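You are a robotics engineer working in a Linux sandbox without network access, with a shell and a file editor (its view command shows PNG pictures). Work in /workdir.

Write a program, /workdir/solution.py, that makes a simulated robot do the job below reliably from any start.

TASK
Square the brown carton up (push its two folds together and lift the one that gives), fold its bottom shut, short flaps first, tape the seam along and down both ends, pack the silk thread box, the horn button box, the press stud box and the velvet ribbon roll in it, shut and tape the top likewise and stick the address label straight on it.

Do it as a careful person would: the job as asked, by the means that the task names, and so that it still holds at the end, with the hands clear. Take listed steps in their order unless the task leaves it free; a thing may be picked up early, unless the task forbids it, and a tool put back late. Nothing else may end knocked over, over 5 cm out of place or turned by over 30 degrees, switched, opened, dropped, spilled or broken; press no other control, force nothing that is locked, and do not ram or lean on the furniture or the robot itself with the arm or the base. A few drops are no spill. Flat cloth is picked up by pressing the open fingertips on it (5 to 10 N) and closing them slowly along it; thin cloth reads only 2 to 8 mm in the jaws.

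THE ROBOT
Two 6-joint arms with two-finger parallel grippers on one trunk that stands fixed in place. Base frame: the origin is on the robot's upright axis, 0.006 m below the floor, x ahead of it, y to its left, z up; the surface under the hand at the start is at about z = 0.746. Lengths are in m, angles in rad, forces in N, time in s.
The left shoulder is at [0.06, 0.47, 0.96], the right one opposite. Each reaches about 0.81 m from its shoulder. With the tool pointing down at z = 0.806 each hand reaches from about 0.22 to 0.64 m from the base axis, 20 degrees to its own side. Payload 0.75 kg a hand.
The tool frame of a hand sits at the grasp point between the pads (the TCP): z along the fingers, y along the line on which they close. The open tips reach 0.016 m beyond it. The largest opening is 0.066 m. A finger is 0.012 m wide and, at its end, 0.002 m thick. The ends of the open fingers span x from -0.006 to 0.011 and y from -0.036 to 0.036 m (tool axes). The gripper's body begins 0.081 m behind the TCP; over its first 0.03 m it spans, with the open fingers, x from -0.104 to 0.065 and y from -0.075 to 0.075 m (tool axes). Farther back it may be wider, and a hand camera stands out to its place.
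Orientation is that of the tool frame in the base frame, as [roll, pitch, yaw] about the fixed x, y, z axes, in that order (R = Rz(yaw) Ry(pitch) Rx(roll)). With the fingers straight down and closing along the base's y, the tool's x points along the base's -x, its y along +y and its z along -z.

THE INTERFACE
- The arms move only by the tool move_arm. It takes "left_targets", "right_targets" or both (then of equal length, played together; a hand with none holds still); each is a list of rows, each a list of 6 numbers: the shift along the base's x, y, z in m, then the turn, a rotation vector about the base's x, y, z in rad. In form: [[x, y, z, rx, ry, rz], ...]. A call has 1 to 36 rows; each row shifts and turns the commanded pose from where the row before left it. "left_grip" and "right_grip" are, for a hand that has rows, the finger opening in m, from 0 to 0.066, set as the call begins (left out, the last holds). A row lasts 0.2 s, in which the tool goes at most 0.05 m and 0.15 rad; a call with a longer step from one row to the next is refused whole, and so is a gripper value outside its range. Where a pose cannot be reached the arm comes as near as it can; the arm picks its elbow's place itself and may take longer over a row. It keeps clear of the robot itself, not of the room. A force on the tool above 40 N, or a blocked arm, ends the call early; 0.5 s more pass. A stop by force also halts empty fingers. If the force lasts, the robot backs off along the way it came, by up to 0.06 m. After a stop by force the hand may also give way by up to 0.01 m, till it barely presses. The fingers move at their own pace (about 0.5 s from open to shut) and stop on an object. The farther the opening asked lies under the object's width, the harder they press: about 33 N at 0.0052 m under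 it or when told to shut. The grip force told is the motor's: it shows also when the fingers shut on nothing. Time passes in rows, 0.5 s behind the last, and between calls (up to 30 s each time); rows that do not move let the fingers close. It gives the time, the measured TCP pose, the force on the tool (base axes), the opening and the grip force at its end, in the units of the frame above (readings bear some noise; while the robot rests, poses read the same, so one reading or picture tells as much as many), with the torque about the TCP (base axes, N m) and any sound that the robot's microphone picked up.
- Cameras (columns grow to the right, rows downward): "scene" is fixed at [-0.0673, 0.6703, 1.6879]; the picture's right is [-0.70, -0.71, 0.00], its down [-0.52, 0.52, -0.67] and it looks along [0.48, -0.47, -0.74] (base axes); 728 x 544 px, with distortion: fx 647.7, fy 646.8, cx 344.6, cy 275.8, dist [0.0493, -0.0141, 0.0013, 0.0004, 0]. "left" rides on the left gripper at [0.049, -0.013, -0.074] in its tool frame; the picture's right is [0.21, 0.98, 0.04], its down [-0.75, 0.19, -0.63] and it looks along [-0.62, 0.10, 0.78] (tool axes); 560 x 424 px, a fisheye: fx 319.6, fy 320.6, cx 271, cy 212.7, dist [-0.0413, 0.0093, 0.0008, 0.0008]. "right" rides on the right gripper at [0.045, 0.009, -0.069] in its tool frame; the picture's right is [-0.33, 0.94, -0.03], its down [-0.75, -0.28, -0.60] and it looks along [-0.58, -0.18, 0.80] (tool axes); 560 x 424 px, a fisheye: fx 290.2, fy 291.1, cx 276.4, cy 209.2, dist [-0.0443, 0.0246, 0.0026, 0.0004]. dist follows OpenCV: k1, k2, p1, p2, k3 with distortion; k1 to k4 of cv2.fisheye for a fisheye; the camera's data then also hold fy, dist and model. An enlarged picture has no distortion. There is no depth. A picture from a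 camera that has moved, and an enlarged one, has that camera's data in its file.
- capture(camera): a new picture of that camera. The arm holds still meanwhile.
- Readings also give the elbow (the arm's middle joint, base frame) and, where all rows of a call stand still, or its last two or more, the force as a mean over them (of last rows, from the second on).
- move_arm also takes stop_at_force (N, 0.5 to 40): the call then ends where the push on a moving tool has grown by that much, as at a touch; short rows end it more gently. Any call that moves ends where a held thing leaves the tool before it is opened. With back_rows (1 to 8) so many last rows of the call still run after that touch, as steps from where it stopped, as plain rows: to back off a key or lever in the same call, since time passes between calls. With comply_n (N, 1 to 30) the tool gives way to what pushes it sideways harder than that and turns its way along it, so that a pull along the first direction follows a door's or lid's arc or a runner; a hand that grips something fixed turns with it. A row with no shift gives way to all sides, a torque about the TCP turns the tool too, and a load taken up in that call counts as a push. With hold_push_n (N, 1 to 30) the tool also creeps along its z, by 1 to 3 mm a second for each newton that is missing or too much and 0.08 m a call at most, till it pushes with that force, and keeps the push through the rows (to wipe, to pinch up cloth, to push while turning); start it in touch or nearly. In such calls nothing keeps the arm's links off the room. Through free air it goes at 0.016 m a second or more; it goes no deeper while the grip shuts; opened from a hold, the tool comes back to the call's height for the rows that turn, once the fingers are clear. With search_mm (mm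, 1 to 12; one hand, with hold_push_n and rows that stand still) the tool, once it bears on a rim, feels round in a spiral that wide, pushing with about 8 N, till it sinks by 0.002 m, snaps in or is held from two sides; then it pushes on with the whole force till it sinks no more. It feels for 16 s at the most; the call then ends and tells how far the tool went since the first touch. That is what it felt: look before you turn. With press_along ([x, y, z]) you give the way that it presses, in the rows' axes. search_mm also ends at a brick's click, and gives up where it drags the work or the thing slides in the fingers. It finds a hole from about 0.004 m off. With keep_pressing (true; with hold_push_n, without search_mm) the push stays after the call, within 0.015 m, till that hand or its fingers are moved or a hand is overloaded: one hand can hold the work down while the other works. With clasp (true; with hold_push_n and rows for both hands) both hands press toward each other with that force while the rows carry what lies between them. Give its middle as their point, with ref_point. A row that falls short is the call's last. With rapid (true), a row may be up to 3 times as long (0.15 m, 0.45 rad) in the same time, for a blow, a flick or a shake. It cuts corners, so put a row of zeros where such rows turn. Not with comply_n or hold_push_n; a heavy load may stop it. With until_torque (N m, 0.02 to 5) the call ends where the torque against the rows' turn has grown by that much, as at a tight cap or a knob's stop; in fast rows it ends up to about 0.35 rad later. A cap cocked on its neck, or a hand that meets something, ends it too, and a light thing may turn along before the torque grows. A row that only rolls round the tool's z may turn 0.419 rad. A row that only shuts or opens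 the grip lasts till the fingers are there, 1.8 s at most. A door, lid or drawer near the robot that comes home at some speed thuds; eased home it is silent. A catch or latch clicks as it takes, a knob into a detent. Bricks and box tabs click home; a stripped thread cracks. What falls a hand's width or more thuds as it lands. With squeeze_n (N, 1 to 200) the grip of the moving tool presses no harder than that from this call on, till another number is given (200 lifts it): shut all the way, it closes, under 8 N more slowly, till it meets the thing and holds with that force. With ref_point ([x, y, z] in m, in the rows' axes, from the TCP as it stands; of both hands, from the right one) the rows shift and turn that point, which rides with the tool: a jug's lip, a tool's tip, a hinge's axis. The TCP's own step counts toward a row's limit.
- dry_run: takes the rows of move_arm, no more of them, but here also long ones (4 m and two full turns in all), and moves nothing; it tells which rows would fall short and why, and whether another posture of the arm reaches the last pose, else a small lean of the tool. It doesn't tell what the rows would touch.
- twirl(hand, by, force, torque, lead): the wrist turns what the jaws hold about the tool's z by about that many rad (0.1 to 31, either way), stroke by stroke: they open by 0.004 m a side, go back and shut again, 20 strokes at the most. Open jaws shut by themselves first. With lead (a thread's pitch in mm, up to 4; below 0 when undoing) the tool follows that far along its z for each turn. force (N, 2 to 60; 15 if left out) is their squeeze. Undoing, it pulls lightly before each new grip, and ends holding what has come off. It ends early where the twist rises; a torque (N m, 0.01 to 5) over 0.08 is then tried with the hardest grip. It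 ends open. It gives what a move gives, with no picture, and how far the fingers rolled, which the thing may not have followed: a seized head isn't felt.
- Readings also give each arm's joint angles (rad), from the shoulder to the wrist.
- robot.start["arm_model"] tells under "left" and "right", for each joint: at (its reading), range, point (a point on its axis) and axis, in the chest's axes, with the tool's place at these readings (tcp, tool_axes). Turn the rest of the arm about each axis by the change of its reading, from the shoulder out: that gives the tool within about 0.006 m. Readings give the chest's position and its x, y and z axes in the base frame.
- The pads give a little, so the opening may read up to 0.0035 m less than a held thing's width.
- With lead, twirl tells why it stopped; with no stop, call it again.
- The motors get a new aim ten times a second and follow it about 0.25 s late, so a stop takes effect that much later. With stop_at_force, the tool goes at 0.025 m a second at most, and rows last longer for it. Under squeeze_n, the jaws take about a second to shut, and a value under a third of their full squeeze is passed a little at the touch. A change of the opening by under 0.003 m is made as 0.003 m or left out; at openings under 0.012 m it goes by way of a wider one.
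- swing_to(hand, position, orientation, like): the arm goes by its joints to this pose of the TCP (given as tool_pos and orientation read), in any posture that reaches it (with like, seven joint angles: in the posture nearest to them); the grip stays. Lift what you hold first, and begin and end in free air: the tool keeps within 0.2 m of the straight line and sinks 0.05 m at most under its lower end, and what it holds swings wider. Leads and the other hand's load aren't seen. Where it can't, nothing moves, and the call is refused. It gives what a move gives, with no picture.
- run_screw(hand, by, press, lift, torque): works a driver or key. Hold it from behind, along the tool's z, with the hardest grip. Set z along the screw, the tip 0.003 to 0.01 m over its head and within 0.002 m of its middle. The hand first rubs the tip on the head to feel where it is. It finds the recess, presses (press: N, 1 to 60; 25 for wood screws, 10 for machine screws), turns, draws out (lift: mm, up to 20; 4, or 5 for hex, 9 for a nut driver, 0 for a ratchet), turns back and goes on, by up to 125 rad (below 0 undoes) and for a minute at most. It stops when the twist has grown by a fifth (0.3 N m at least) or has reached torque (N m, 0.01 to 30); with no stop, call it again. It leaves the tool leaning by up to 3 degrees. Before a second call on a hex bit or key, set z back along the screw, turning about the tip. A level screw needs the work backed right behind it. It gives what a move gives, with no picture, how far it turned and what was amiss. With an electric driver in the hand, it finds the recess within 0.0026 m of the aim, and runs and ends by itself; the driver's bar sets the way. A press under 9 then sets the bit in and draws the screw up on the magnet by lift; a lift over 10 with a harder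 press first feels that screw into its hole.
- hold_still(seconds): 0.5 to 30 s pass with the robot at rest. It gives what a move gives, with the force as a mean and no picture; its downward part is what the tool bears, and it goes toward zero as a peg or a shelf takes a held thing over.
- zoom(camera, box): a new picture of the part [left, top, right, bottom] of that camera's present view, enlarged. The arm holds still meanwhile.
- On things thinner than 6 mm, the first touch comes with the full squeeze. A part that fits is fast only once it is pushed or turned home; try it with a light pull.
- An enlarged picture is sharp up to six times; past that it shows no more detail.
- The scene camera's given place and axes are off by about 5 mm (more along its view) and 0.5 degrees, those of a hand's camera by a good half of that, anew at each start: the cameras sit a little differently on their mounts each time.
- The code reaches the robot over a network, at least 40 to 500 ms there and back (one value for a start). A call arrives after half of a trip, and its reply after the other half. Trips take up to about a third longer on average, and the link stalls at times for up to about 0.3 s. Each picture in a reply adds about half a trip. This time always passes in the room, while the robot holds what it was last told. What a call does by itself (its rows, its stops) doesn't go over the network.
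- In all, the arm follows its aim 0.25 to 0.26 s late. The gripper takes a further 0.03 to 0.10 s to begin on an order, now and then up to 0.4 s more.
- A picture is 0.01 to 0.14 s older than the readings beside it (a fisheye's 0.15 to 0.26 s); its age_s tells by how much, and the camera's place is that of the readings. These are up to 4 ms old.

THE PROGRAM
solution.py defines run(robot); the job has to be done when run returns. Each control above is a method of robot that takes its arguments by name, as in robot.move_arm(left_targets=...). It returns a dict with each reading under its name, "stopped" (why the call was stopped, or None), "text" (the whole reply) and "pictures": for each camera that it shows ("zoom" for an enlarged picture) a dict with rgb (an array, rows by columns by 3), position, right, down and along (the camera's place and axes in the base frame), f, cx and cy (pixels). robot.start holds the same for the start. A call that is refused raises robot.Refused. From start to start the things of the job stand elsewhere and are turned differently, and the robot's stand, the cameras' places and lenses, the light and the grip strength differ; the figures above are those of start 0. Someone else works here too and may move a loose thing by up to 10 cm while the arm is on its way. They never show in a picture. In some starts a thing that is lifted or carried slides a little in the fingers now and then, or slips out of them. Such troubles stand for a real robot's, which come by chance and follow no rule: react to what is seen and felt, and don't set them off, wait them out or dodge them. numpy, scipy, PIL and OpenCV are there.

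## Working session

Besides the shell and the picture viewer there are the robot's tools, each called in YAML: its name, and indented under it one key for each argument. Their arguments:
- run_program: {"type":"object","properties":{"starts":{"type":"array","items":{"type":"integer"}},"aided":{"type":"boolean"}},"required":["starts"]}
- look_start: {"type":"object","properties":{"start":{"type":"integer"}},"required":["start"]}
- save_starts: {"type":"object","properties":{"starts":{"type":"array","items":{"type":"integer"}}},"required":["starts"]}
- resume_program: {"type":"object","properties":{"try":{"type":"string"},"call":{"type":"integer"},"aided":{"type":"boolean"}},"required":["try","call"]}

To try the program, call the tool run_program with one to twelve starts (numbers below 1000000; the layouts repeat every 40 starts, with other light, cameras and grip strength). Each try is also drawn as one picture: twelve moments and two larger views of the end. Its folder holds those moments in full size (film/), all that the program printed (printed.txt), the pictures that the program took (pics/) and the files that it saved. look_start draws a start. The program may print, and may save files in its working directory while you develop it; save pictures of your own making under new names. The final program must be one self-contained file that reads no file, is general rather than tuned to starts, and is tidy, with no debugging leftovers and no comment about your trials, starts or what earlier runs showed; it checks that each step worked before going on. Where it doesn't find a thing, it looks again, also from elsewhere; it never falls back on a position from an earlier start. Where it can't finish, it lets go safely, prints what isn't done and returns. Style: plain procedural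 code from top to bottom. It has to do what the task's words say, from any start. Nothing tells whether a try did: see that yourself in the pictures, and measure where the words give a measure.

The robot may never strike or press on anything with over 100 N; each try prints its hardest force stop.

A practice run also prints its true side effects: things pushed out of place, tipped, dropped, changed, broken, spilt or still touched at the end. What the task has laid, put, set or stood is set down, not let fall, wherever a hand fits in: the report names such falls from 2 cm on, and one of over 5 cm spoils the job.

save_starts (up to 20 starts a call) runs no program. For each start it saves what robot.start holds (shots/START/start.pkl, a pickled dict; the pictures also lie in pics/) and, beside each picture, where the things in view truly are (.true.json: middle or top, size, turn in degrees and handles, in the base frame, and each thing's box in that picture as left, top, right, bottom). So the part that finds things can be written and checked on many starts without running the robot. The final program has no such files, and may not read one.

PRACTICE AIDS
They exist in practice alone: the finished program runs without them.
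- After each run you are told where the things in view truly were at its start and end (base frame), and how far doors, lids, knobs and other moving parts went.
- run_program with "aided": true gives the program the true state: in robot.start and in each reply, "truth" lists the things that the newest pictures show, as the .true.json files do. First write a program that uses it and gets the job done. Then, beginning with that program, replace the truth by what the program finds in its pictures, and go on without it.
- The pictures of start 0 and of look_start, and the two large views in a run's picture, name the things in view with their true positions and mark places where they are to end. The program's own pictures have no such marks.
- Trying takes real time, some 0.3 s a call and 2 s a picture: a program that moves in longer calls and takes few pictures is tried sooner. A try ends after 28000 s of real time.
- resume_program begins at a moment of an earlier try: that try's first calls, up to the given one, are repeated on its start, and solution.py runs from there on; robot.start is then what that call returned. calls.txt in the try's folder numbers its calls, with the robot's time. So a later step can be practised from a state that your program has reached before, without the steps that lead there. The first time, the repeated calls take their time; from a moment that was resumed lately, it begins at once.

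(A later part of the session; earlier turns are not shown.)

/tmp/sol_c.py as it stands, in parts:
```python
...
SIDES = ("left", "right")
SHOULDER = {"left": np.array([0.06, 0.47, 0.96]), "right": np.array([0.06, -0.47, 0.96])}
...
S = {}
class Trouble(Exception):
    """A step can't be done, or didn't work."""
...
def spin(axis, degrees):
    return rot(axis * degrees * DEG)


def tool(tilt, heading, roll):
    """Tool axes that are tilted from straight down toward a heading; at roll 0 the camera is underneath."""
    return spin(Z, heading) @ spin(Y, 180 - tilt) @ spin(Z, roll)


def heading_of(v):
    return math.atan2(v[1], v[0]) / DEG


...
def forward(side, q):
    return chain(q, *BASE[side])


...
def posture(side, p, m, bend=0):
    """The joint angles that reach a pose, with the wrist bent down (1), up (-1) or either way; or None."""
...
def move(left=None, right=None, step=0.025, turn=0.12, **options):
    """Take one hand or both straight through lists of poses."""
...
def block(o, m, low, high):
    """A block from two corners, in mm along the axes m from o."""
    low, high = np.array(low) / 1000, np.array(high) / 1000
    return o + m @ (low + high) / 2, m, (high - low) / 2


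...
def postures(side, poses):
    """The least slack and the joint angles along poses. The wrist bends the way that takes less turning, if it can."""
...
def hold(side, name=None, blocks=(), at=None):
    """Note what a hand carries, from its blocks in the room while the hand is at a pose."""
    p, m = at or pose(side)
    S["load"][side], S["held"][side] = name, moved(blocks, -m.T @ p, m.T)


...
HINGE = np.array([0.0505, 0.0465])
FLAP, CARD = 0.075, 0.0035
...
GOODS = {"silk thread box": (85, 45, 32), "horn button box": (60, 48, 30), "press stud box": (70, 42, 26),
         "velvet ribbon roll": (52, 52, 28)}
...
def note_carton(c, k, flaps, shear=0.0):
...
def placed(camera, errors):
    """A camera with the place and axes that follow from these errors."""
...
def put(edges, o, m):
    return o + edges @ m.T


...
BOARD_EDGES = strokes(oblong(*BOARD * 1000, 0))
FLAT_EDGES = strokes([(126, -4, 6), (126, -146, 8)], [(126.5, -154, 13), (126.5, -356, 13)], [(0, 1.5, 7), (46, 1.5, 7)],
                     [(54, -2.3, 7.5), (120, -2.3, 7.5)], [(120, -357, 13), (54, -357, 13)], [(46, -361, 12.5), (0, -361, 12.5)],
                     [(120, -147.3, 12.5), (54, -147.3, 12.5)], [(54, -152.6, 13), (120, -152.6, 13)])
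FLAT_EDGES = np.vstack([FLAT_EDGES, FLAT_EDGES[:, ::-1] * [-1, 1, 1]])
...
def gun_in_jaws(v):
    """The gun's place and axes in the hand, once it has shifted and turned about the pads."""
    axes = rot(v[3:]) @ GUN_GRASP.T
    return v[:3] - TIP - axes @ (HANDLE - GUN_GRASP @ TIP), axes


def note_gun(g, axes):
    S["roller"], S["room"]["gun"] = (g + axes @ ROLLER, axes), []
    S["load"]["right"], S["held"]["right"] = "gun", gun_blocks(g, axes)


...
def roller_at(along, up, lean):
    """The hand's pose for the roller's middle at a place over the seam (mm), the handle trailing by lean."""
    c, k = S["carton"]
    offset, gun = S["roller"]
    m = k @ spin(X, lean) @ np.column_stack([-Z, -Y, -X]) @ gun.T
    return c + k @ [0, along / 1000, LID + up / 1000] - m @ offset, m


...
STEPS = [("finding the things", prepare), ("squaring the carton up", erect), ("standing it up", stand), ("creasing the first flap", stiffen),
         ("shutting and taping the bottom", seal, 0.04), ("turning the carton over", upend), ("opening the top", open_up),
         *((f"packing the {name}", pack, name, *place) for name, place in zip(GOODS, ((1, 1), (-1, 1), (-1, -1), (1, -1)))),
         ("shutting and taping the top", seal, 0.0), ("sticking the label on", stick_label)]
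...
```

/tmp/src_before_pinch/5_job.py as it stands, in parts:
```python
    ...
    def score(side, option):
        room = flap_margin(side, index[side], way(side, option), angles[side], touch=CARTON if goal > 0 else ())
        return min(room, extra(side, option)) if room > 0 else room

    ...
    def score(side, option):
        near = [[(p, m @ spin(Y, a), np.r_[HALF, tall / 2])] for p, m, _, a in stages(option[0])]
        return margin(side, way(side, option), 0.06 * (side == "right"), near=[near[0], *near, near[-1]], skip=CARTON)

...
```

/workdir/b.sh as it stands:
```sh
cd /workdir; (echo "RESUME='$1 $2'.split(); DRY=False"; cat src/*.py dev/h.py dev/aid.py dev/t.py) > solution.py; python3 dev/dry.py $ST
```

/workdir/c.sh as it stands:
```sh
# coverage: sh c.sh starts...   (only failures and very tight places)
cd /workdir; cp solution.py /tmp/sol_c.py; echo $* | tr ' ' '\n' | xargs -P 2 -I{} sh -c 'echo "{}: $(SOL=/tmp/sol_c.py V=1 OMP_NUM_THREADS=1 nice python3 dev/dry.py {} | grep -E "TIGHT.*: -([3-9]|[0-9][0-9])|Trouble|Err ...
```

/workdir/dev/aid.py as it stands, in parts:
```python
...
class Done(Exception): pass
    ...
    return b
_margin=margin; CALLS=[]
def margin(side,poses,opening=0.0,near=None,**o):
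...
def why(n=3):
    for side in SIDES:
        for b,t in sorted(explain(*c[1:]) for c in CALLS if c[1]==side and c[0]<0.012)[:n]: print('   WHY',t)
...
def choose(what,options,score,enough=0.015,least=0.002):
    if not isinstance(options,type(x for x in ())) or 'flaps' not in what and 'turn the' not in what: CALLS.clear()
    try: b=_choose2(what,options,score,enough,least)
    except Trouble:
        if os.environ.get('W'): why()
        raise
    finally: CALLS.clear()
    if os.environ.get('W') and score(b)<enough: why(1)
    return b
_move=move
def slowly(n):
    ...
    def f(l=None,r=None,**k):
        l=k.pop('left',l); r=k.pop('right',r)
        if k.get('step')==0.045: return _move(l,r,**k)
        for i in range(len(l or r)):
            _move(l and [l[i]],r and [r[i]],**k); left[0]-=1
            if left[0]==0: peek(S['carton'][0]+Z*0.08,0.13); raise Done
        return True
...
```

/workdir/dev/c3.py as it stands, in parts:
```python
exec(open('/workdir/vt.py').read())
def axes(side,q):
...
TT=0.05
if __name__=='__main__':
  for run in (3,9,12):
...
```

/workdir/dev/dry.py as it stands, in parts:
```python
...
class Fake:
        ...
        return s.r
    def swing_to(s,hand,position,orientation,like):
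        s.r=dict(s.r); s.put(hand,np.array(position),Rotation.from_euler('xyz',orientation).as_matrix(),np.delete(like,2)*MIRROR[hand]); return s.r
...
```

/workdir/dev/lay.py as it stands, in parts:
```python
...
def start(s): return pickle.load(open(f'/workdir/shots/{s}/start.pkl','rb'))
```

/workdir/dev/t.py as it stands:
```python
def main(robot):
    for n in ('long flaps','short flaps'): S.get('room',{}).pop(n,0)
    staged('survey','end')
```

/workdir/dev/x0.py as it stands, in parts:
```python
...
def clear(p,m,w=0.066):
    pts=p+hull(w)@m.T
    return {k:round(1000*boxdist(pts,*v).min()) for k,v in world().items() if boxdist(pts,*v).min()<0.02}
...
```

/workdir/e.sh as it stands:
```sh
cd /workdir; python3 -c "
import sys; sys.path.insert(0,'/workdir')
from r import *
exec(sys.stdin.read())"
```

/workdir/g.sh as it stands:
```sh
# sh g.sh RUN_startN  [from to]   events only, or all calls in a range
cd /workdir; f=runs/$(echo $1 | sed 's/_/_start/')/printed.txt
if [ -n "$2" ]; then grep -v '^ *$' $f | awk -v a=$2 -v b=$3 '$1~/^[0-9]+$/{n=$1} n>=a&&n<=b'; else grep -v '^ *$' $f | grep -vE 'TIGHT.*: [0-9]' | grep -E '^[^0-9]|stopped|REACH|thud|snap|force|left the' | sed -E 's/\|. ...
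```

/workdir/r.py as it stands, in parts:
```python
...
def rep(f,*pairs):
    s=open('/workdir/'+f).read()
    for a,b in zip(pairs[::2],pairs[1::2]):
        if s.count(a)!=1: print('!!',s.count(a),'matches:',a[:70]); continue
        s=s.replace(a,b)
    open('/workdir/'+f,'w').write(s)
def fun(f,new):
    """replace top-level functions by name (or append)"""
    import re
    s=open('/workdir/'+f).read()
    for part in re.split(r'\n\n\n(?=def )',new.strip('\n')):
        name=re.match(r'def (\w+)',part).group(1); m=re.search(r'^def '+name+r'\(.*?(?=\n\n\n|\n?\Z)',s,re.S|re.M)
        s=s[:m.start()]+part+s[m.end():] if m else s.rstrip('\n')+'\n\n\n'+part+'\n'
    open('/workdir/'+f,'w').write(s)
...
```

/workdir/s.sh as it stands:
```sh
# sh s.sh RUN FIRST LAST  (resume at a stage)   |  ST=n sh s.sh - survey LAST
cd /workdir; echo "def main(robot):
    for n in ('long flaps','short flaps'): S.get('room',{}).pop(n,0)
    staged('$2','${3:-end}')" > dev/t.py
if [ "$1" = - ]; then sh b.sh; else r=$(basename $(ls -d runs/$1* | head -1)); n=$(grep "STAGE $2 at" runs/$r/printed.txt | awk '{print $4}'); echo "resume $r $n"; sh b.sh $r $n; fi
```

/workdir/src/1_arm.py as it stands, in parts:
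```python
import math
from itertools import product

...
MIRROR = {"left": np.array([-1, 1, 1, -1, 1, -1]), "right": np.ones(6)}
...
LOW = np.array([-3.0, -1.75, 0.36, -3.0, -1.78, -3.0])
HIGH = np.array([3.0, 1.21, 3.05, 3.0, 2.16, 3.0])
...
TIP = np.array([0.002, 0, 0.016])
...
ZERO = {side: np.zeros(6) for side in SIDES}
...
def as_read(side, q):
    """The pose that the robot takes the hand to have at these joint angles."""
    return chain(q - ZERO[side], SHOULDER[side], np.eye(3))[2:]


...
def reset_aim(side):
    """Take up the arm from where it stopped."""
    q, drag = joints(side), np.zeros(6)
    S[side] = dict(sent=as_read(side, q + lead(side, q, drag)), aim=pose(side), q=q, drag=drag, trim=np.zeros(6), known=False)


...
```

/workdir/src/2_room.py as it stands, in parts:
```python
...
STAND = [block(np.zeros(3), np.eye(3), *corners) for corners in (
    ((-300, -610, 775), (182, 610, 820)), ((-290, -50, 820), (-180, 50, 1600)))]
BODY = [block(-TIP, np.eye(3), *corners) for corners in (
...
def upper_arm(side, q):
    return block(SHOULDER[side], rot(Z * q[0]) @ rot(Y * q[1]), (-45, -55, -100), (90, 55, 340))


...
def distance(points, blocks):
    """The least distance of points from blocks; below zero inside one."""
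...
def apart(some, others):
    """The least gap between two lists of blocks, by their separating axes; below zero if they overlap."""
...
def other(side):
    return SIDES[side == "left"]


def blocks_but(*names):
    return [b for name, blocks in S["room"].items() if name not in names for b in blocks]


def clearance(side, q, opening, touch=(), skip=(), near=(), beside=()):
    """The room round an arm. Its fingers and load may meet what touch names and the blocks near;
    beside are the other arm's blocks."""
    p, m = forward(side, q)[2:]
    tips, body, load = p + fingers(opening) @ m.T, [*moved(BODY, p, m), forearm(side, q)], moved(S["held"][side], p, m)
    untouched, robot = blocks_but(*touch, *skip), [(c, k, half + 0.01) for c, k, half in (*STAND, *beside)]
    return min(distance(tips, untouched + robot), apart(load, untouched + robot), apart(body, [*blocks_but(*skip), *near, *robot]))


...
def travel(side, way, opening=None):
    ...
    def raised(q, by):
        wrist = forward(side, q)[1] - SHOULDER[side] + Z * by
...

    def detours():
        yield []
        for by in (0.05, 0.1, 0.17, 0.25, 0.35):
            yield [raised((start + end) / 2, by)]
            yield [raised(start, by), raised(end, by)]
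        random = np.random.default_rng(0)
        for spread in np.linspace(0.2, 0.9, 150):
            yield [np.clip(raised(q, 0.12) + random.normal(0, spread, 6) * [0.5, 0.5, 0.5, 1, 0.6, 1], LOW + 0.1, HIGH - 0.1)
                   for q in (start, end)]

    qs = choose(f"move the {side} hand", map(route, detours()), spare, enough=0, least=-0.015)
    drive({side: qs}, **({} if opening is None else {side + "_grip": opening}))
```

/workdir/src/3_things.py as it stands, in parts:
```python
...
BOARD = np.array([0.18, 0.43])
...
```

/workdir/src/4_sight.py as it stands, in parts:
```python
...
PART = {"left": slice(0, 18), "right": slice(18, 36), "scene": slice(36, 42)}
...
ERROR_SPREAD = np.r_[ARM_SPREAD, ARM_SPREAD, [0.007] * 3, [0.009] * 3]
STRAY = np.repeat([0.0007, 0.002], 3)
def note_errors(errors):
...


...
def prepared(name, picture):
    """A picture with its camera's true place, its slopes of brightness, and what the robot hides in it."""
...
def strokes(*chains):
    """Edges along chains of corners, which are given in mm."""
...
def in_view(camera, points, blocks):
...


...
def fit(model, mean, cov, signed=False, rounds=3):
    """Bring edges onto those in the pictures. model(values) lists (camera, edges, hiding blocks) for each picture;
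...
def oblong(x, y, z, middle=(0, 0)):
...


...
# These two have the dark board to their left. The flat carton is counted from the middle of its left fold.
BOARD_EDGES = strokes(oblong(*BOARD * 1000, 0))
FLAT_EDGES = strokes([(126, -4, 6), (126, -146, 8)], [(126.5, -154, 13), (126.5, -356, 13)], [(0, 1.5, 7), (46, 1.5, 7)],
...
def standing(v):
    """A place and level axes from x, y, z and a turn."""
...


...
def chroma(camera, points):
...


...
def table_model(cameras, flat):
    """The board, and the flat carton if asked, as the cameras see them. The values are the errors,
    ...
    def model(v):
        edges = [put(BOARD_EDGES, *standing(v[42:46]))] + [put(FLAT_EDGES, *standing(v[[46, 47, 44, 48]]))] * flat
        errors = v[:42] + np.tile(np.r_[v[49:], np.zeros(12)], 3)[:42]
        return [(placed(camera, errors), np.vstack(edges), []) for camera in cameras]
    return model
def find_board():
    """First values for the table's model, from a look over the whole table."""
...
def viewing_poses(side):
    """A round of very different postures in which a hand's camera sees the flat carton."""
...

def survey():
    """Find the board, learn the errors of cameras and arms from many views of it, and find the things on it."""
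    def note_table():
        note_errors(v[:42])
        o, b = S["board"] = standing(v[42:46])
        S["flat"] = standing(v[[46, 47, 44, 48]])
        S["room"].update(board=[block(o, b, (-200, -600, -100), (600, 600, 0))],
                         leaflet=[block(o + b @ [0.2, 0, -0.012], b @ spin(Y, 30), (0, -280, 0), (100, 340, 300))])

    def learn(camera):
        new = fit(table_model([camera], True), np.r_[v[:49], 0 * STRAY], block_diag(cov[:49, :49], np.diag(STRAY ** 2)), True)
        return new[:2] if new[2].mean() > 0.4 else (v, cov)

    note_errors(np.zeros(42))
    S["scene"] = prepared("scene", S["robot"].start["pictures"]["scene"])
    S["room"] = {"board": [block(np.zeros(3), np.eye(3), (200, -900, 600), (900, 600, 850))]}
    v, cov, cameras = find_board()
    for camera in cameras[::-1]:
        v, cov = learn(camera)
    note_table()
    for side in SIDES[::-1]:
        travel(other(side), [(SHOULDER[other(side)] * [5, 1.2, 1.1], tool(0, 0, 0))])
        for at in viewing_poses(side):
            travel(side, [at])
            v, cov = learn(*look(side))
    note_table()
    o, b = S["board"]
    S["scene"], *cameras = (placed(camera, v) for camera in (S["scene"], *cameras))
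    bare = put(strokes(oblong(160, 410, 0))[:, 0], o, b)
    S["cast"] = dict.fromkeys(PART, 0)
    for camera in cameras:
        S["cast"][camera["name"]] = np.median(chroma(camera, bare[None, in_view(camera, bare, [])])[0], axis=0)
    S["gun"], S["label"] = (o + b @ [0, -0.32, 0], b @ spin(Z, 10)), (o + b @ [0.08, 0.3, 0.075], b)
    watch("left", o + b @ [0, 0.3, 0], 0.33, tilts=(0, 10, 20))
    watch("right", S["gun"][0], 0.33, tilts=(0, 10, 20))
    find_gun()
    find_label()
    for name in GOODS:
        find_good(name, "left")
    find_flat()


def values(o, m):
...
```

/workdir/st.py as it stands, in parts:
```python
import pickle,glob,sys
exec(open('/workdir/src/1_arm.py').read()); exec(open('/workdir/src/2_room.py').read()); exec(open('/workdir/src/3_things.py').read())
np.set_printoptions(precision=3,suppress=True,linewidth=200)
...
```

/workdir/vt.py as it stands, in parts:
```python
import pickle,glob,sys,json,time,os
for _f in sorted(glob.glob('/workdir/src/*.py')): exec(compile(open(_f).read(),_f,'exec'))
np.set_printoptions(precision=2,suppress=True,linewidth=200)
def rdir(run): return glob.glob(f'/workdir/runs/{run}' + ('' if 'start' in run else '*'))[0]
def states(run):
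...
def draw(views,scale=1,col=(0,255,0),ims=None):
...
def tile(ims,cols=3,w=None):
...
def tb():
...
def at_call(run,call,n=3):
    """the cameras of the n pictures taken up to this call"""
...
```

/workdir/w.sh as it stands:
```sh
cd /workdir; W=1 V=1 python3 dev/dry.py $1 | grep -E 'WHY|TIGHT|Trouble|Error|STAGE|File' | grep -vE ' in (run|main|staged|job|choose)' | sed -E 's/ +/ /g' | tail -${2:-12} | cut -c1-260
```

```bash
cd /workdir; python3 - <<'EOF'
exec(open('/workdir/vt.py').read())
np.set_printoptions(precision=1)
z=at_call('092_start12',8)[2]
cs=at_call('092_start12',84)
z=placed(z,S['errors'])
e=np.vstack([put(BOARD_EDGES,*S['board']),put(FLAT_EDGES,*S['flat'])])
tile(draw([(z,e,[]),(cs[2],e,[])]),2,800); print(z['rgb'].shape,z['position'])
EOF
```

```text
(543, 728, 3) [0.3 0.9 1.7]
```

View /workdir/pics/m.png

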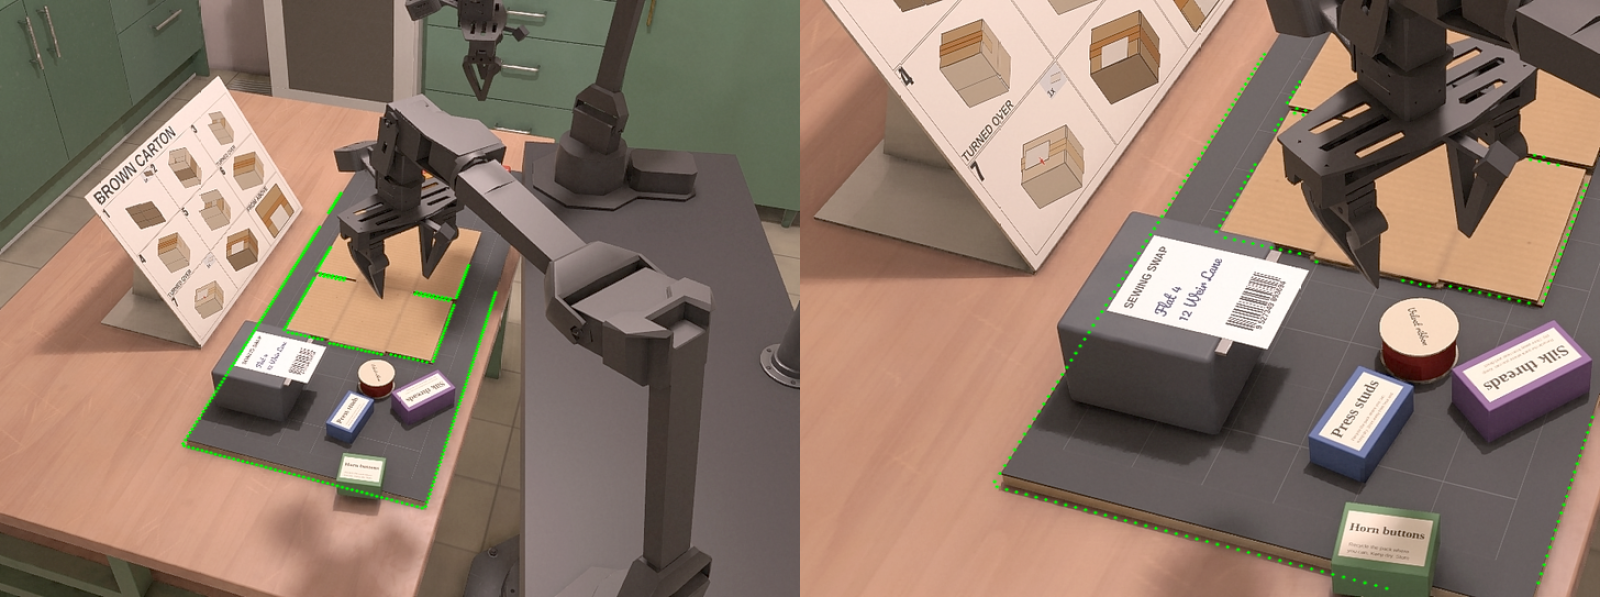

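```bash
cd /workdir; cp -r src bak/src_092; ST=7 sh s.sh - survey end >/dev/null; for s in 3 124 2 121 112 111; do echo "-- $s"; sh w.sh $s 5 | grep -v File; done
```

```text
-- 3
 WHY r z[ 0.94 0.29 -0.16] (-2.2,1.2,-1.9) . . . . . . . . . . far608
 WHY r z[ 0.91 0.28 -0.31] (-2.1,0.9,1.1) . . . . . . . . . . far609
Trouble: there is no room to stand the carton up
-- 124
 WHY r z[ 0.77 0.62 -0.16] (-2.6,1.0,-1.8) . . . . q2=1.91:0 . . . . . far612
 WHY r z[ 0.74 0.59 -0.31] (-2.4,0.7,1.1) . . . . q2=1.91:1 . . . . . far612
Trouble: there is no room to stand the carton up
-- 2
 WHY r z[-0.39 0.59 -0.71] (0.7,1.3,-2.5) gun:1 . . . . . . . . . . . . . . . . . . . . . (0.5,1.7,1.3)
 WHY r z[-0.39 0.59 -0.71] (0.7,1.3,-2.5) gun:1 . . . . . . . . . . . . . . . . . . . . . (0.5,1.7,1.3)
Trouble: there is no room to turn the carton over
-- 121
 WHY r z[-0.37 0.6 -0.71] gun:4 gun:-16 . . . . . . . . . . . . . . . . . . . . . (0.5,1.7,1.3)
 WHY r z[-0.37 0.6 -0.71] gun:4 gun:-16 . . . . . . . . . . . . . . . . . . . . . (0.5,1.7,1.3)
Trouble: there is no room to turn the carton over
-- 112
 WHY l z[-0.21 -0.92 -0.34] robot:0 robot:0
Trouble: there is no room to hold the carton down
-- 111
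 WHY l z[-0.5 -0.41 -0.76] far flap:-6 far flap:-3 far flap:-6
Trouble: there is no room to take the silk thread box
```

```bash
cd /workdir; for r in 090_7 092_5; do G='STAGE| carton' sh g.sh $r | sed -E 's/ carton q[0-9.]+\/[0-9]+//; s/STAGE ([a-z0-9]+) at.*/[\1]/' | tr '\n' ';' | cut -c1-1500; echo; done; time (V=1 python3 dev/dry.py 7 | grep -E 'TIGHT|END' | tr '\n' ';' | sed -E 's/ +/ /g')
```

```text
[tape1]; [0,0] 1 at [10,6] -1 sh 1 fl 89 91 90 89 ;[turn]; [1,1] 1 at [17,5] 2 sh 1 fl 78(90) 90 73(90) 88 ;[open]; [0,1] 1 at [-8,2] -1 sh 0 fl -4 1 -0 16 ; [0,0] 1 at [-12,9] -1 sh 0 fl -3 -25 -0 -31 ;[silk]; [0,0] 1 at [-16,3] -3 sh 0 fl -32 -25 -32 -32 ;[horn]; [0,0] 1 at [-16,3] -3 sh 0 fl -32 -25 -32 -33 ;[press]; [0,0] 1 at [-16,3] -3 sh 0 fl -33 -25 -32 -33 ;[velvet]; [0,0] 1 at [-16,3] -3 sh 0 fl -33 -25 -32 -31 ;[fold2]; [0,0] 1 at [-15,3] -3 sh 0 fl -33 -25 -32 -31 ; [0,0] 1 at [-24,21] -2 sh 0 fl -32 60 -33 63 ;[tape2]; [0,-1] 1 at [-21,21] -2 sh 0 fl 90 100(90) 90 90 ;[label]; [0,0] 1 at [-21,22] -3 sh 0 fl 89 90 90 90 ; [1,0] 1 at [-18,24] -3 sh 0 fl 90 47(90) 89 89 ;[end];

[survey];[square];[stand];[brace]; [0,-1] 1 at [8,-4] -1 sh 1 fl -2(1) -0 3 -0 ;[seal1]; [0,-1] 2 at [11,-6] 0 sh 1 fl -2(1) 28 3 -0 ; [1,0] 1 at [9,1] -1 sh -2 fl -4(-1) 54 1 54 ; [0,1] 2 at [11,2] 0 sh 1 fl 87(90) 101(90) 87(90) 109(90) ; [1,1] 2 at [14,-1] 0 sh 1 fl 78(90) 90 73(90) 79(90) ;[turn]; [1,1] 1 at [14,-1] 0 sh 1 fl 78(90) 91 73(90) 77(90) ;[open]; [1,-1] 1 at [-18,10] 3 sh -1 fl 2 -0 -0 16 ; [1,0] 2 at [-23,17] 3 sh 0 fl 2 -25 -1 -34 ; [1,1] 2 at [-25,14] 0 sh 0 fl -32 -25 -34 -35 ;[silk]; [1,1] 2 at [-25,14] 0 sh 0 fl -32 -25 -33 -35 ;[horn]; [1,1] 1 at [-26,14] 1 sh 0 fl -32 -26 -33 -35 ;[press]; [1,0] 1 at [-26,14] 0 sh 0 fl -32 -26 -33 -34 ;[velvet]; [1,1] 1 at [-26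,14] 0 sh 0 fl -32 -25 -33 -34 ;[seal2]; [1,0] 1 at [-26,14] 0 sh 0 fl -33 -25 -33 -34 ; [1,1] 2 at [-24,12] 0 sh 0 fl -31 63 -33 64 ; [1,-1] 1 at [-17,15] 2 sh -1 fl 87(90) 101(90) 87(90) 108(90) ; [1,0] 2 at [-54,109] 8 sh -1 fl 89 91 89 84(90) ; [2,-2] 3 at [-51,98] 8 sh -2 fl 92 92 87(90) 89 ; [1,0] 2 at [-80,183] 15 sh 0 fl 90 92 88 93(90) ; [2,-2] 2 at [-77,174] 15 sh -1 fl 91 92 88 94(90) ; [1,0] 2 at [-77,172] 14 sh 0 fl 90 92 89 83(90) ; [2,-2] 2 at [-74,162] 14 sh -1 fl 92 90 86(90) 97(90) ;

 TIGHT push the left flap: 8 (1s); TIGHT push the right flap: 15 (1s); TIGHT pack the silk thread box: 6 (0s); TIGHT pack the horn button box: 4 (0s); TIGHT pack the press stud box: 5 (0s); TIGHT pack the velvet ribbon roll: 2 (0s); TIGHT push the left flap: 13 (1s);END 361 1049;
real	0m19.252s
user	0m19.381s
sys	0m0.072s
```

```bash
cd /workdir; cat > dev/map.py <<'EOF'
import sys,glob,pickle,os
os.environ['OMP_NUM_THREADS']='1'
for _f in sorted(glob.glob('/workdir/src/*.py')): exec(compile(open(_f).read(),_f,'exec'))
from multiprocessing import Pool
W={'left':0.,'right':0.}
def drive(routes,**o):
    for s,r in routes.items():
        S[s].update(q=r[-1],aim=forward(s,r[-1])[2:])
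        if s+'_grip' in o: W[s]=max(0.003,o[s+'_grip'])
def joints(s): return S[s]['q']
def width(s): return W[s]
def travel(side,way,opening=None):
    qs=postures(side,way)[1]
    if not qs: raise Trouble('reach '+sys._getframe(1).f_code.co_name)
    drive({side:qs[:1]},**({} if opening is None else {side+'_grip':opening}))
def nop(*a,**k): pass
wait=take_up=settle=find_carton=find_roller=find_label=put_gun_back=nop
def put_gun_back(*a): hold('right')
def take_gun(): note_gun(*gun_in_jaws(np.zeros(6))); W['right']=0.022
def look(*a,**k): return []
def seen_tape(*a): return np.ones(3)
def fetch(name,*a):
    h=np.array(GOODS[name])/2000; S['held']['right']=[(Z*(h[2]-0.014),spin(Y,180),h)]; W['right']=2*h[1]
def roll_on(*stops,**k):
    move(right=[roller_at(*s) for s in stops]); return 'rip' if sys._getframe(1).f_locals.get('depth',0)>=24 else ''
_c=choose; LOG=[]
def choose(what,options,score,enough=0.015,least=0.002):
    b=_c(what,options,score,min(enough,least+0.006),least); LOG.append((score(b)-least,what)); return b
def one(a):
    x,y,yaw,z=a; LOG.clear(); S.clear()
    S.update(room={'board':[block(Z*z,np.eye(3),(200,-900,-100),(900,900,0))]},board=(np.array([x,y,z]),np.eye(3)),load=dict.fromkeys(SIDES),held={s:[] for s in SIDES},shear=0,reply={})
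    for s in SIDES: q=posture(s,SHOULDER[s]*[5,1.2,1.1],tool(0,0,0)); S[s]=dict(q=q,aim=forward(s,q)[2:],known=True)
    c=np.array([x,y,z+HINGE[0]+FLAP]); k=spin(Z,heading_of(c-SHOULDER['right'])+yaw); S['place']=c,k; note_carton(c,k,[0]*4)
    try:
        for what,f,*args in STEPS:
            if f.__name__ in('stiffen','seal','upend','open_up','pack'): f(*args)
    except Trouble as e: return '!'+''.join(w[:2] for w in str(e).replace('there is no room to ','').replace('the ','').split()[:2])+what[-3:-1]
    m,w=min(LOG); return f'{m*1000:.0f}'+''.join(w[:2] for w in w.replace('the ','').split()[:2]) if m<0.004 else 'OK'
if __name__=='__main__':
  xs=np.arange(0.33,0.49,0.03); ys=np.arange(-0.06,-0.31,-0.03)
  with Pool(2) as P:
    for yaw in map(int,sys.argv[1:]):
        r=P.map(one,[(x,y,yaw,0.752) for y in ys for x in xs]); print('yaw',yaw,'x',(xs*1000).round())
        for i,y in enumerate(ys): print(round(y*1000),*r[i*len(xs):(i+1)*len(xs)],flush=True)
EOF
time python3 dev/map.py -7 -20 5
```

```text
yaw -7 x [330. 360. 390. 420. 450. 480.]
-60 !tucave !tucave !tucave !tucave !retato !crlela
-90 !taseto 1tuca !tucave !tucave !tucave !retato
-120 0fofa OK OK !tucave !tucave !tucave
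-150 !fofato OK OK OK !tucave !tucave
-180 1fofa OK OK OK !tucave !hocato
-210 3fofa OK OK OK !hocato !hocato
-240 OK OK OK !hocato !hocato !hocato
-270 OK 3hoca !hocato !hocato !hocato !hocato
-300 !retato !hocato !hocato !hocato !hocato !beflto
yaw -20 x [330. 360. 390. 420. 450. 480.]
-60 !retato !retato !retato !crlela !crlela !crlela
-90 !taseto !retato !retato !retato !crlela !crlela
-120 3fofa OK !retato !retato !retato !crlela
-150 OK OK OK !retato !retato !retato
-180 OK OK OK !taseto !retato !retato
-210 OK OK !hocato !hocato !taseto !retato
-240 OK !hocato !hocato !hocato !hocato !fofato
-270 !hocato !hocato !hocato !hocato !fofato !fofato
-300 !hocato !hocato !hocato !fofato !beflto !beflto
yaw 5 x [330. 360. 390. 420. 450. 480.]
-60 !tucave !tucave !tucave !beflto !beflto !beflto
-90 !tucave !tucave !tucave !tucave !beflto !beflto
-120 !taseto !tucave !tucave !tucave !tucave !beflto
-150 !taseto !fofato !tucave !tucave !tucave !tucave
-180 !taseto !fofato OK !tucave !tucave !tucave
-210 !fofato 4fofa OK OK !tucave !tucave
-240 !fofato OK OK OK !tucave !hocato
-270 !fofato OK OK !hocato !hocato !hocato
-300 !fofato OK !hocato !hocato !beflto !beflto
real	3m38.725s
user	7m1.215s
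sys	0m0.061s
```

```bash
cd /workdir; cat > dev/mapw.py <<'EOF'
src=open('/workdir/dev/map.py').read().split("if __name__")[0]; exec(src)
a=open('/workdir/dev/aid.py').read(); os.environ['W']='1'
exec(a[a.index('_margin=margin'):a.index('_move=move')].replace("if os.environ.get('W') and score(b)<enough: why(1)",""))
for v in sys.argv[1:]:
    x,y,yaw=map(float,v.split(',')); print(v,one((x/1000,y/1000,yaw,0.752)))
EOF
python3 dev/mapw.py 450,-180,-7 450,-180,0 450,-150,-7 420,-120,-7 420,-240,-7 330,-150,-7 390,-150,5 420,-150,-20 | sed -E 's/ +/ /g' | cut -c1-210 | awk 'NR%4!=2'
```

```text
 WHY r z[-0.35 0.61 -0.71] (0.7,1.4,-2.4) . . . . . . . . . . . . . . . . . . . . . . q2=0.33:-3
 WHY r z[-0.35 0.61 -0.71] (0.7,1.4,-2.4) . . . . . . . . . . . . . . . . . . . . . . q2=0.33:-3
450,-180,-7 !tucave
 WHY r z[-0.42 0.57 -0.71] (0.6,1.5,-2.4) . . . . . . . . . . . . . . . . . . . . . far618 far624
 WHY r z[-0.42 0.57 -0.71] (0.6,1.5,-2.4) . . . . . . . . . . . . . . . . . . . . q2=0.47:11 far618 far624
450,-180,0 !tucave
 WHY r z[-0.38 0.6 -0.71] (0.7,1.4,-2.4) . . . . . . . . . . . . . . . . . . . . . far611 far621
 WHY r z[-0.38 0.6 -0.71] (0.7,1.4,-2.4) . . . . . . . . . . . . . . . . . . . . q2=0.44:8 far611 far621
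450,-150,-7 !tucave
 WHY r z[-0.43 0.56 -0.71] (0.7,1.4,-2.4) . . . . . . . . . . . . . . . . . . . . . far609 far619
 WHY r z[-0.43 0.56 -0.71] (0.7,1.4,-2.4) . . . . . . . . . . . . . . . . . . . . . far609 far619
420,-120,-7 !tucave
 WHY l z[-0.15 -0.93 -0.34] robot:1 robot:1
 WHY l z[-0.15 -0.93 -0.34] robot:1 robot:1
420,-240,-7 !hocato
 WHY l z[ 0.25 -0.81 -0.53] (1.2,-0.4,-1.7) . q1=0.37:1 q1=0.37:1 . . . . . robot:2
 WHY l z[ 0.38 -0.83 -0.41] (0.4,-0.5,-1.0) . . . . . . . . robot:-5
330,-150,-7 !fofato
 WHY r z[-0.53 0.46 -0.71] (0.6,1.5,-2.5) . . . . . . . . . . . . . . . . . . . . . far610 far613
 WHY r z[-0.53 0.46 -0.71] (0.6,1.5,-2.5) . . . . . . . . . . . . . . . . . . . . q2=0.45:9 far610 far613
390,-150,5 !tucave
420,-150,-20 !retato
```

```bash
cd /workdir; cat r.py; sh e.sh <<'EOF'
A,R,T,V='src/1_arm.py','src/2_room.py','src/3_things.py','src/4_sight.py'
rep(A,'from itertools import product','from itertools import groupby, product')
fun(A,'''
def take_up(side, q=None):
    """Swing a free hand to joint angles, or to where it is; after that its commanded pose is known."""
    q = joints(side) if q is None else q
    p, m = as_read(side, q)
    S["reply"] = S["robot"].swing_to(hand=side, position=(p - m @ TIP).tolist(),
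                                     orientation=Rotation.from_matrix(m).as_euler("xyz").tolist(),
                                     like=np.insert((q - ZERO[side]) * MIRROR[side], 2, 0).tolist())
    reset_aim(side)
    if S["reply"]["stopped"]:
        raise Trouble(S["reply"]["stopped"])
    S[side].update(sent=(p, m), aim=forward(side, q)[2:], drag=np.array([0, 1, 0.6, 0, 0, 0]), known=True)
''')
rep(R,'''((-290, -50, 820), (-180, 50, 1600)))]''','''((-290, -50, 820), (-180, 50, 1600)),
    ((0, 415, 820), (115, 525, 960)), ((0, -525, 820), (115, -415, 960)))]''',
'(-45, -55, -100), (90, 55, 340))','(-35, -45, -40), (35, 45, 340))',
'''for c, k, half in (*STAND, *beside)]
    return min(distance(tips, untouched + robot), apart(load, untouched + robot), apart(body, [*blocks_but(*skip), *near, *robot]))''',
'''for c, k, half in (*STAND, *beside)]
    return min(distance(tips, untouched + robot), apart(load, untouched + robot), apart(body, [*blocks_but(*skip), *near, *robot]),
               apart(body[:4] + load, [upper_arm(side, q)]))''',
'''    drive({side: qs}, **({} if opening is None else {side + "_grip": opening}))
''','''    # Rows can't be trusted to lead through a straight wrist.
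    for _, part in groupby([q for q in qs[:-1] if abs(q[4]) > 0.15] + qs[-1:], lambda q: q[4] > 0):
        part = list(part)
        if part[0][4] * S[side]["q"][4] < 0:
            take_up(side, part[0])
        drive({side: part}, **({} if opening is None else {side + "_grip": opening}))
''',
'''        for spread in np.linspace(0.2, 0.9, 150):
            yield [np.clip(raised(q, 0.12) + random.normal(0, spread, 6) * [0.5, 0.5, 0.5, 1, 0.6, 1], LOW + 0.1, HIGH - 0.1)
                   for q in (start, end)]''',
'''        for spread in np.linspace(0.2, 0.9, 200):
            vias = [np.clip(raised(q, 0.12) + random.normal(0, spread, 6) * [0.5, 0.5, 0.5, 1, 0.6, 1], LOW + 0.15, HIGH - 0.15)
                    for q in (start, end)]
            if all(abs(q[4]) > 0.2 for q in vias):
                yield vias''')
rep(V,'BOARD_EDGES = strokes(oblong(*BOARD * 1000, 0))','BOARD_EDGES = strokes(oblong(*BOARD * 1000, 0), oblong(*BOARD * 1000, -12))',
'''        return [(placed(camera, errors), np.vstack(edges), []) for camera in cameras]''',
'''        board = block(*standing(v[42:46]), (-179, -429, -12), (179, 429, 0))
        return [(placed(camera, errors), np.vstack(edges), [board]) for camera in cameras]''')
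fun(V,'''
def survey():
    """Find the board, and learn the errors of cameras and arms from many views of it."""
    def note_table():
        note_errors(v[:42])
        o, b = S["board"] = standing(v[42:46])
        S["flat"] = standing(v[[46, 47, 44, 48]])
        S["room"].update(board=[block(o, b, (-200, -600, -100), (600, 600, 0))],
                         leaflet=[block(o + b @ [0.2, 0, -0.012], b @ spin(Y, 30), (0, -280, 0), (100, 340, 300))])

    def learn(cameras):
        new = fit(table_model(cameras, True), np.r_[v[:49], 0 * STRAY], block_diag(cov[:49, :49], np.diag(STRAY ** 2)), True)
        return new[:2] if new[2].mean() > 0.35 else (v, cov)

    note_errors(np.zeros(42))
    S["scene"] = prepared("scene", S["robot"].start["pictures"]["scene"])
    S["room"] = {"board": [block(np.zeros(3), np.eye(3), (200, -900, 600), (900, 600, 850))]}
    v, cov, cameras = find_board()
    for camera in cameras[1::-1]:
        v, cov = learn([camera])
    note_table()
    o, b = S["board"]
    for side in SIDES[::-1]:
        travel(other(side), [(SHOULDER[other(side)] * [5, 1.2, 1.1], tool(0, 0, 0))])
        for i, at in enumerate(viewing_poses(side)):
            travel(side, [at])
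            own, *enlarged = look(side, at=None if i % 3 else o + b[:, 1] * (i - 3) * 0.09, span=0.25)
            v, cov = learn([own])
            cameras += enlarged
    v, cov = learn(cameras[2:])
    note_table()
    S["scene"], *cameras = (placed(camera, v) for camera in (S["scene"], *cameras[:3]))
    bare = put(strokes(oblong(160, 410, 0))[:, 0], *S["board"])
    S["cast"] = dict.fromkeys(PART, 0)
    for camera in cameras:
        S["cast"][camera["name"]] = np.median(chroma(camera, bare[None, in_view(camera, bare, [])])[0], axis=0)
''')
EOF
python3 - <<'EOF'
exec(open('/workdir/vt.py').read())
np.set_printoptions(precision=1)
for run in ('092_start12','092_start5','092_start8','092_start17'):
    st=states(run); calls=[(int(l.split()[0]),l.split()[-1]) for l in open(rdir(run)+'/calls.txt') if l.split()[-1] in('capture','zoom')]
    cs=at_call(run,calls[2][0]); tour=[at_call(run,c,1)[0] for c,_ in calls[3:21]]; zs=[at_call(run,c,1)[0] for c,k in calls[21:30] if k=='zoom'][:2]
    d=st[calls[3][0]]; E=st[calls[25][0]]; S.update(T=E['T'])
    v=np.r_[np.zeros(42),values(*d['board']),values(*d['flat'])[[0,1,3]],np.zeros(6)]; cov=np.diag(np.r_[ERROR_SPREAD, 0.025, 0.025, 0.01, 0.05, 0.02, 0.02, 0.08, STRAY] ** 2); Q=[]
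    for c in [[cs[1]],[cs[0]]]+[[t] for t in tour]+[[cs[2]]+zs]:
        new=fit(table_model(c, True), np.r_[v[:49], 0 * STRAY], block_diag(cov[:49, :49], np.diag(STRAY ** 2)), True); Q.append(round(new[2].mean()*100))
        if new[2].mean()>0.35: v,cov=new[:2]
    print(run,Q,'board',(v[42:45]-tb()[:3])*1000,'old',(E['board'][0]-tb()[:3])*1000,'\n scene',v[36:42]*1000,'old',E['errors'][36:]*1000,'arm diff',np.abs(v[:36]-E['errors'][:36]).max()*1000)
EOF
```

```text
import sys
def rep(f,*pairs):
    s=open('/workdir/'+f).read()
    for a,b in zip(pairs[::2],pairs[1::2]):
        if s.count(a)!=1: print('!!',s.count(a),'matches:',a[:70]); continue
        s=s.replace(a,b)
    open('/workdir/'+f,'w').write(s)
def fun(f,new):
    """replace top-level functions by name (or append)"""
    import re
    s=open('/workdir/'+f).read()
    for part in re.split(r'\n\n\n(?=def )',new.strip('\n')):
        name=re.match(r'def (\w+)',part).group(1); m=re.search(r'^def '+name+r'\(.*?(?=\n\n\n|\n?\Z)',s,re.S|re.M)
        s=s[:m.start()]+part+s[m.end():] if m else s.rstrip('\n')+'\n\n\n'+part+'\n'
    open('/workdir/'+f,'w').write(s)
J='src/5_job.py'
092_start12 [76, 70, 75, 74, 64, 71, 67, 66, 60, 71, 63, 57, 57, 77, 70, 64, 80, 71, 59, 61, 60] board [-4.7  0.2 -2.1] old [-4.1  2.  -2.7] 
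 scene [-5.1 -1.8  5.6 -0.6 -2.8  4.8] old [-11.6 -17.6   3.    6.1 -10.4   5.7] arm diff 1.910172935691937
092_start5 [67, 66, 65, 66, 72, 61, 67, 65, 67, 66, 60, 60, 56, 53, 63, 66, 64, 64, 56, 62, 65] board [ 1.1  1.5 -1.7] old [ 0.8  1.4 -1.8] 
 scene [-1.5 -0.2 -8.4 -1.2 -0.8 -1.1] old [-0.6  0.6 -7.9 -2.3  1.4 -2.2] arm diff 0.6682885392547081
092_start8 [67, 69, 69, 62, 63, 66, 57, 63, 58, 60, 60, 75, 65, 49, 73, 65, 55, 48, 64, 62, 73] board [-7.6  0.7 -0.9] old [-8.7  0.5 -1.8] 
 scene [0.8 0.6 0.8 5.4 3.1 0.9] old [ 0.4  4.8  2.2  0.4  4.2 -0.2] arm diff 2.139534928559103
092_start17 [64, 70, 64, 61, 69, 63, 66, 65, 66, 65, 59, 60, 60, 64, 67, 61, 64, 51, 61, 57, 67] board [ 2.   0.9 -0.6] old [ 1.   1.4 -0.9] 
 scene [ 0.5 -0.9 -2.5 -4.7  2.7 -4.8] old [ 1.7 -2.2 -6.3 -4.1  1.6 -6.6] arm diff 1.9553472558573228
```

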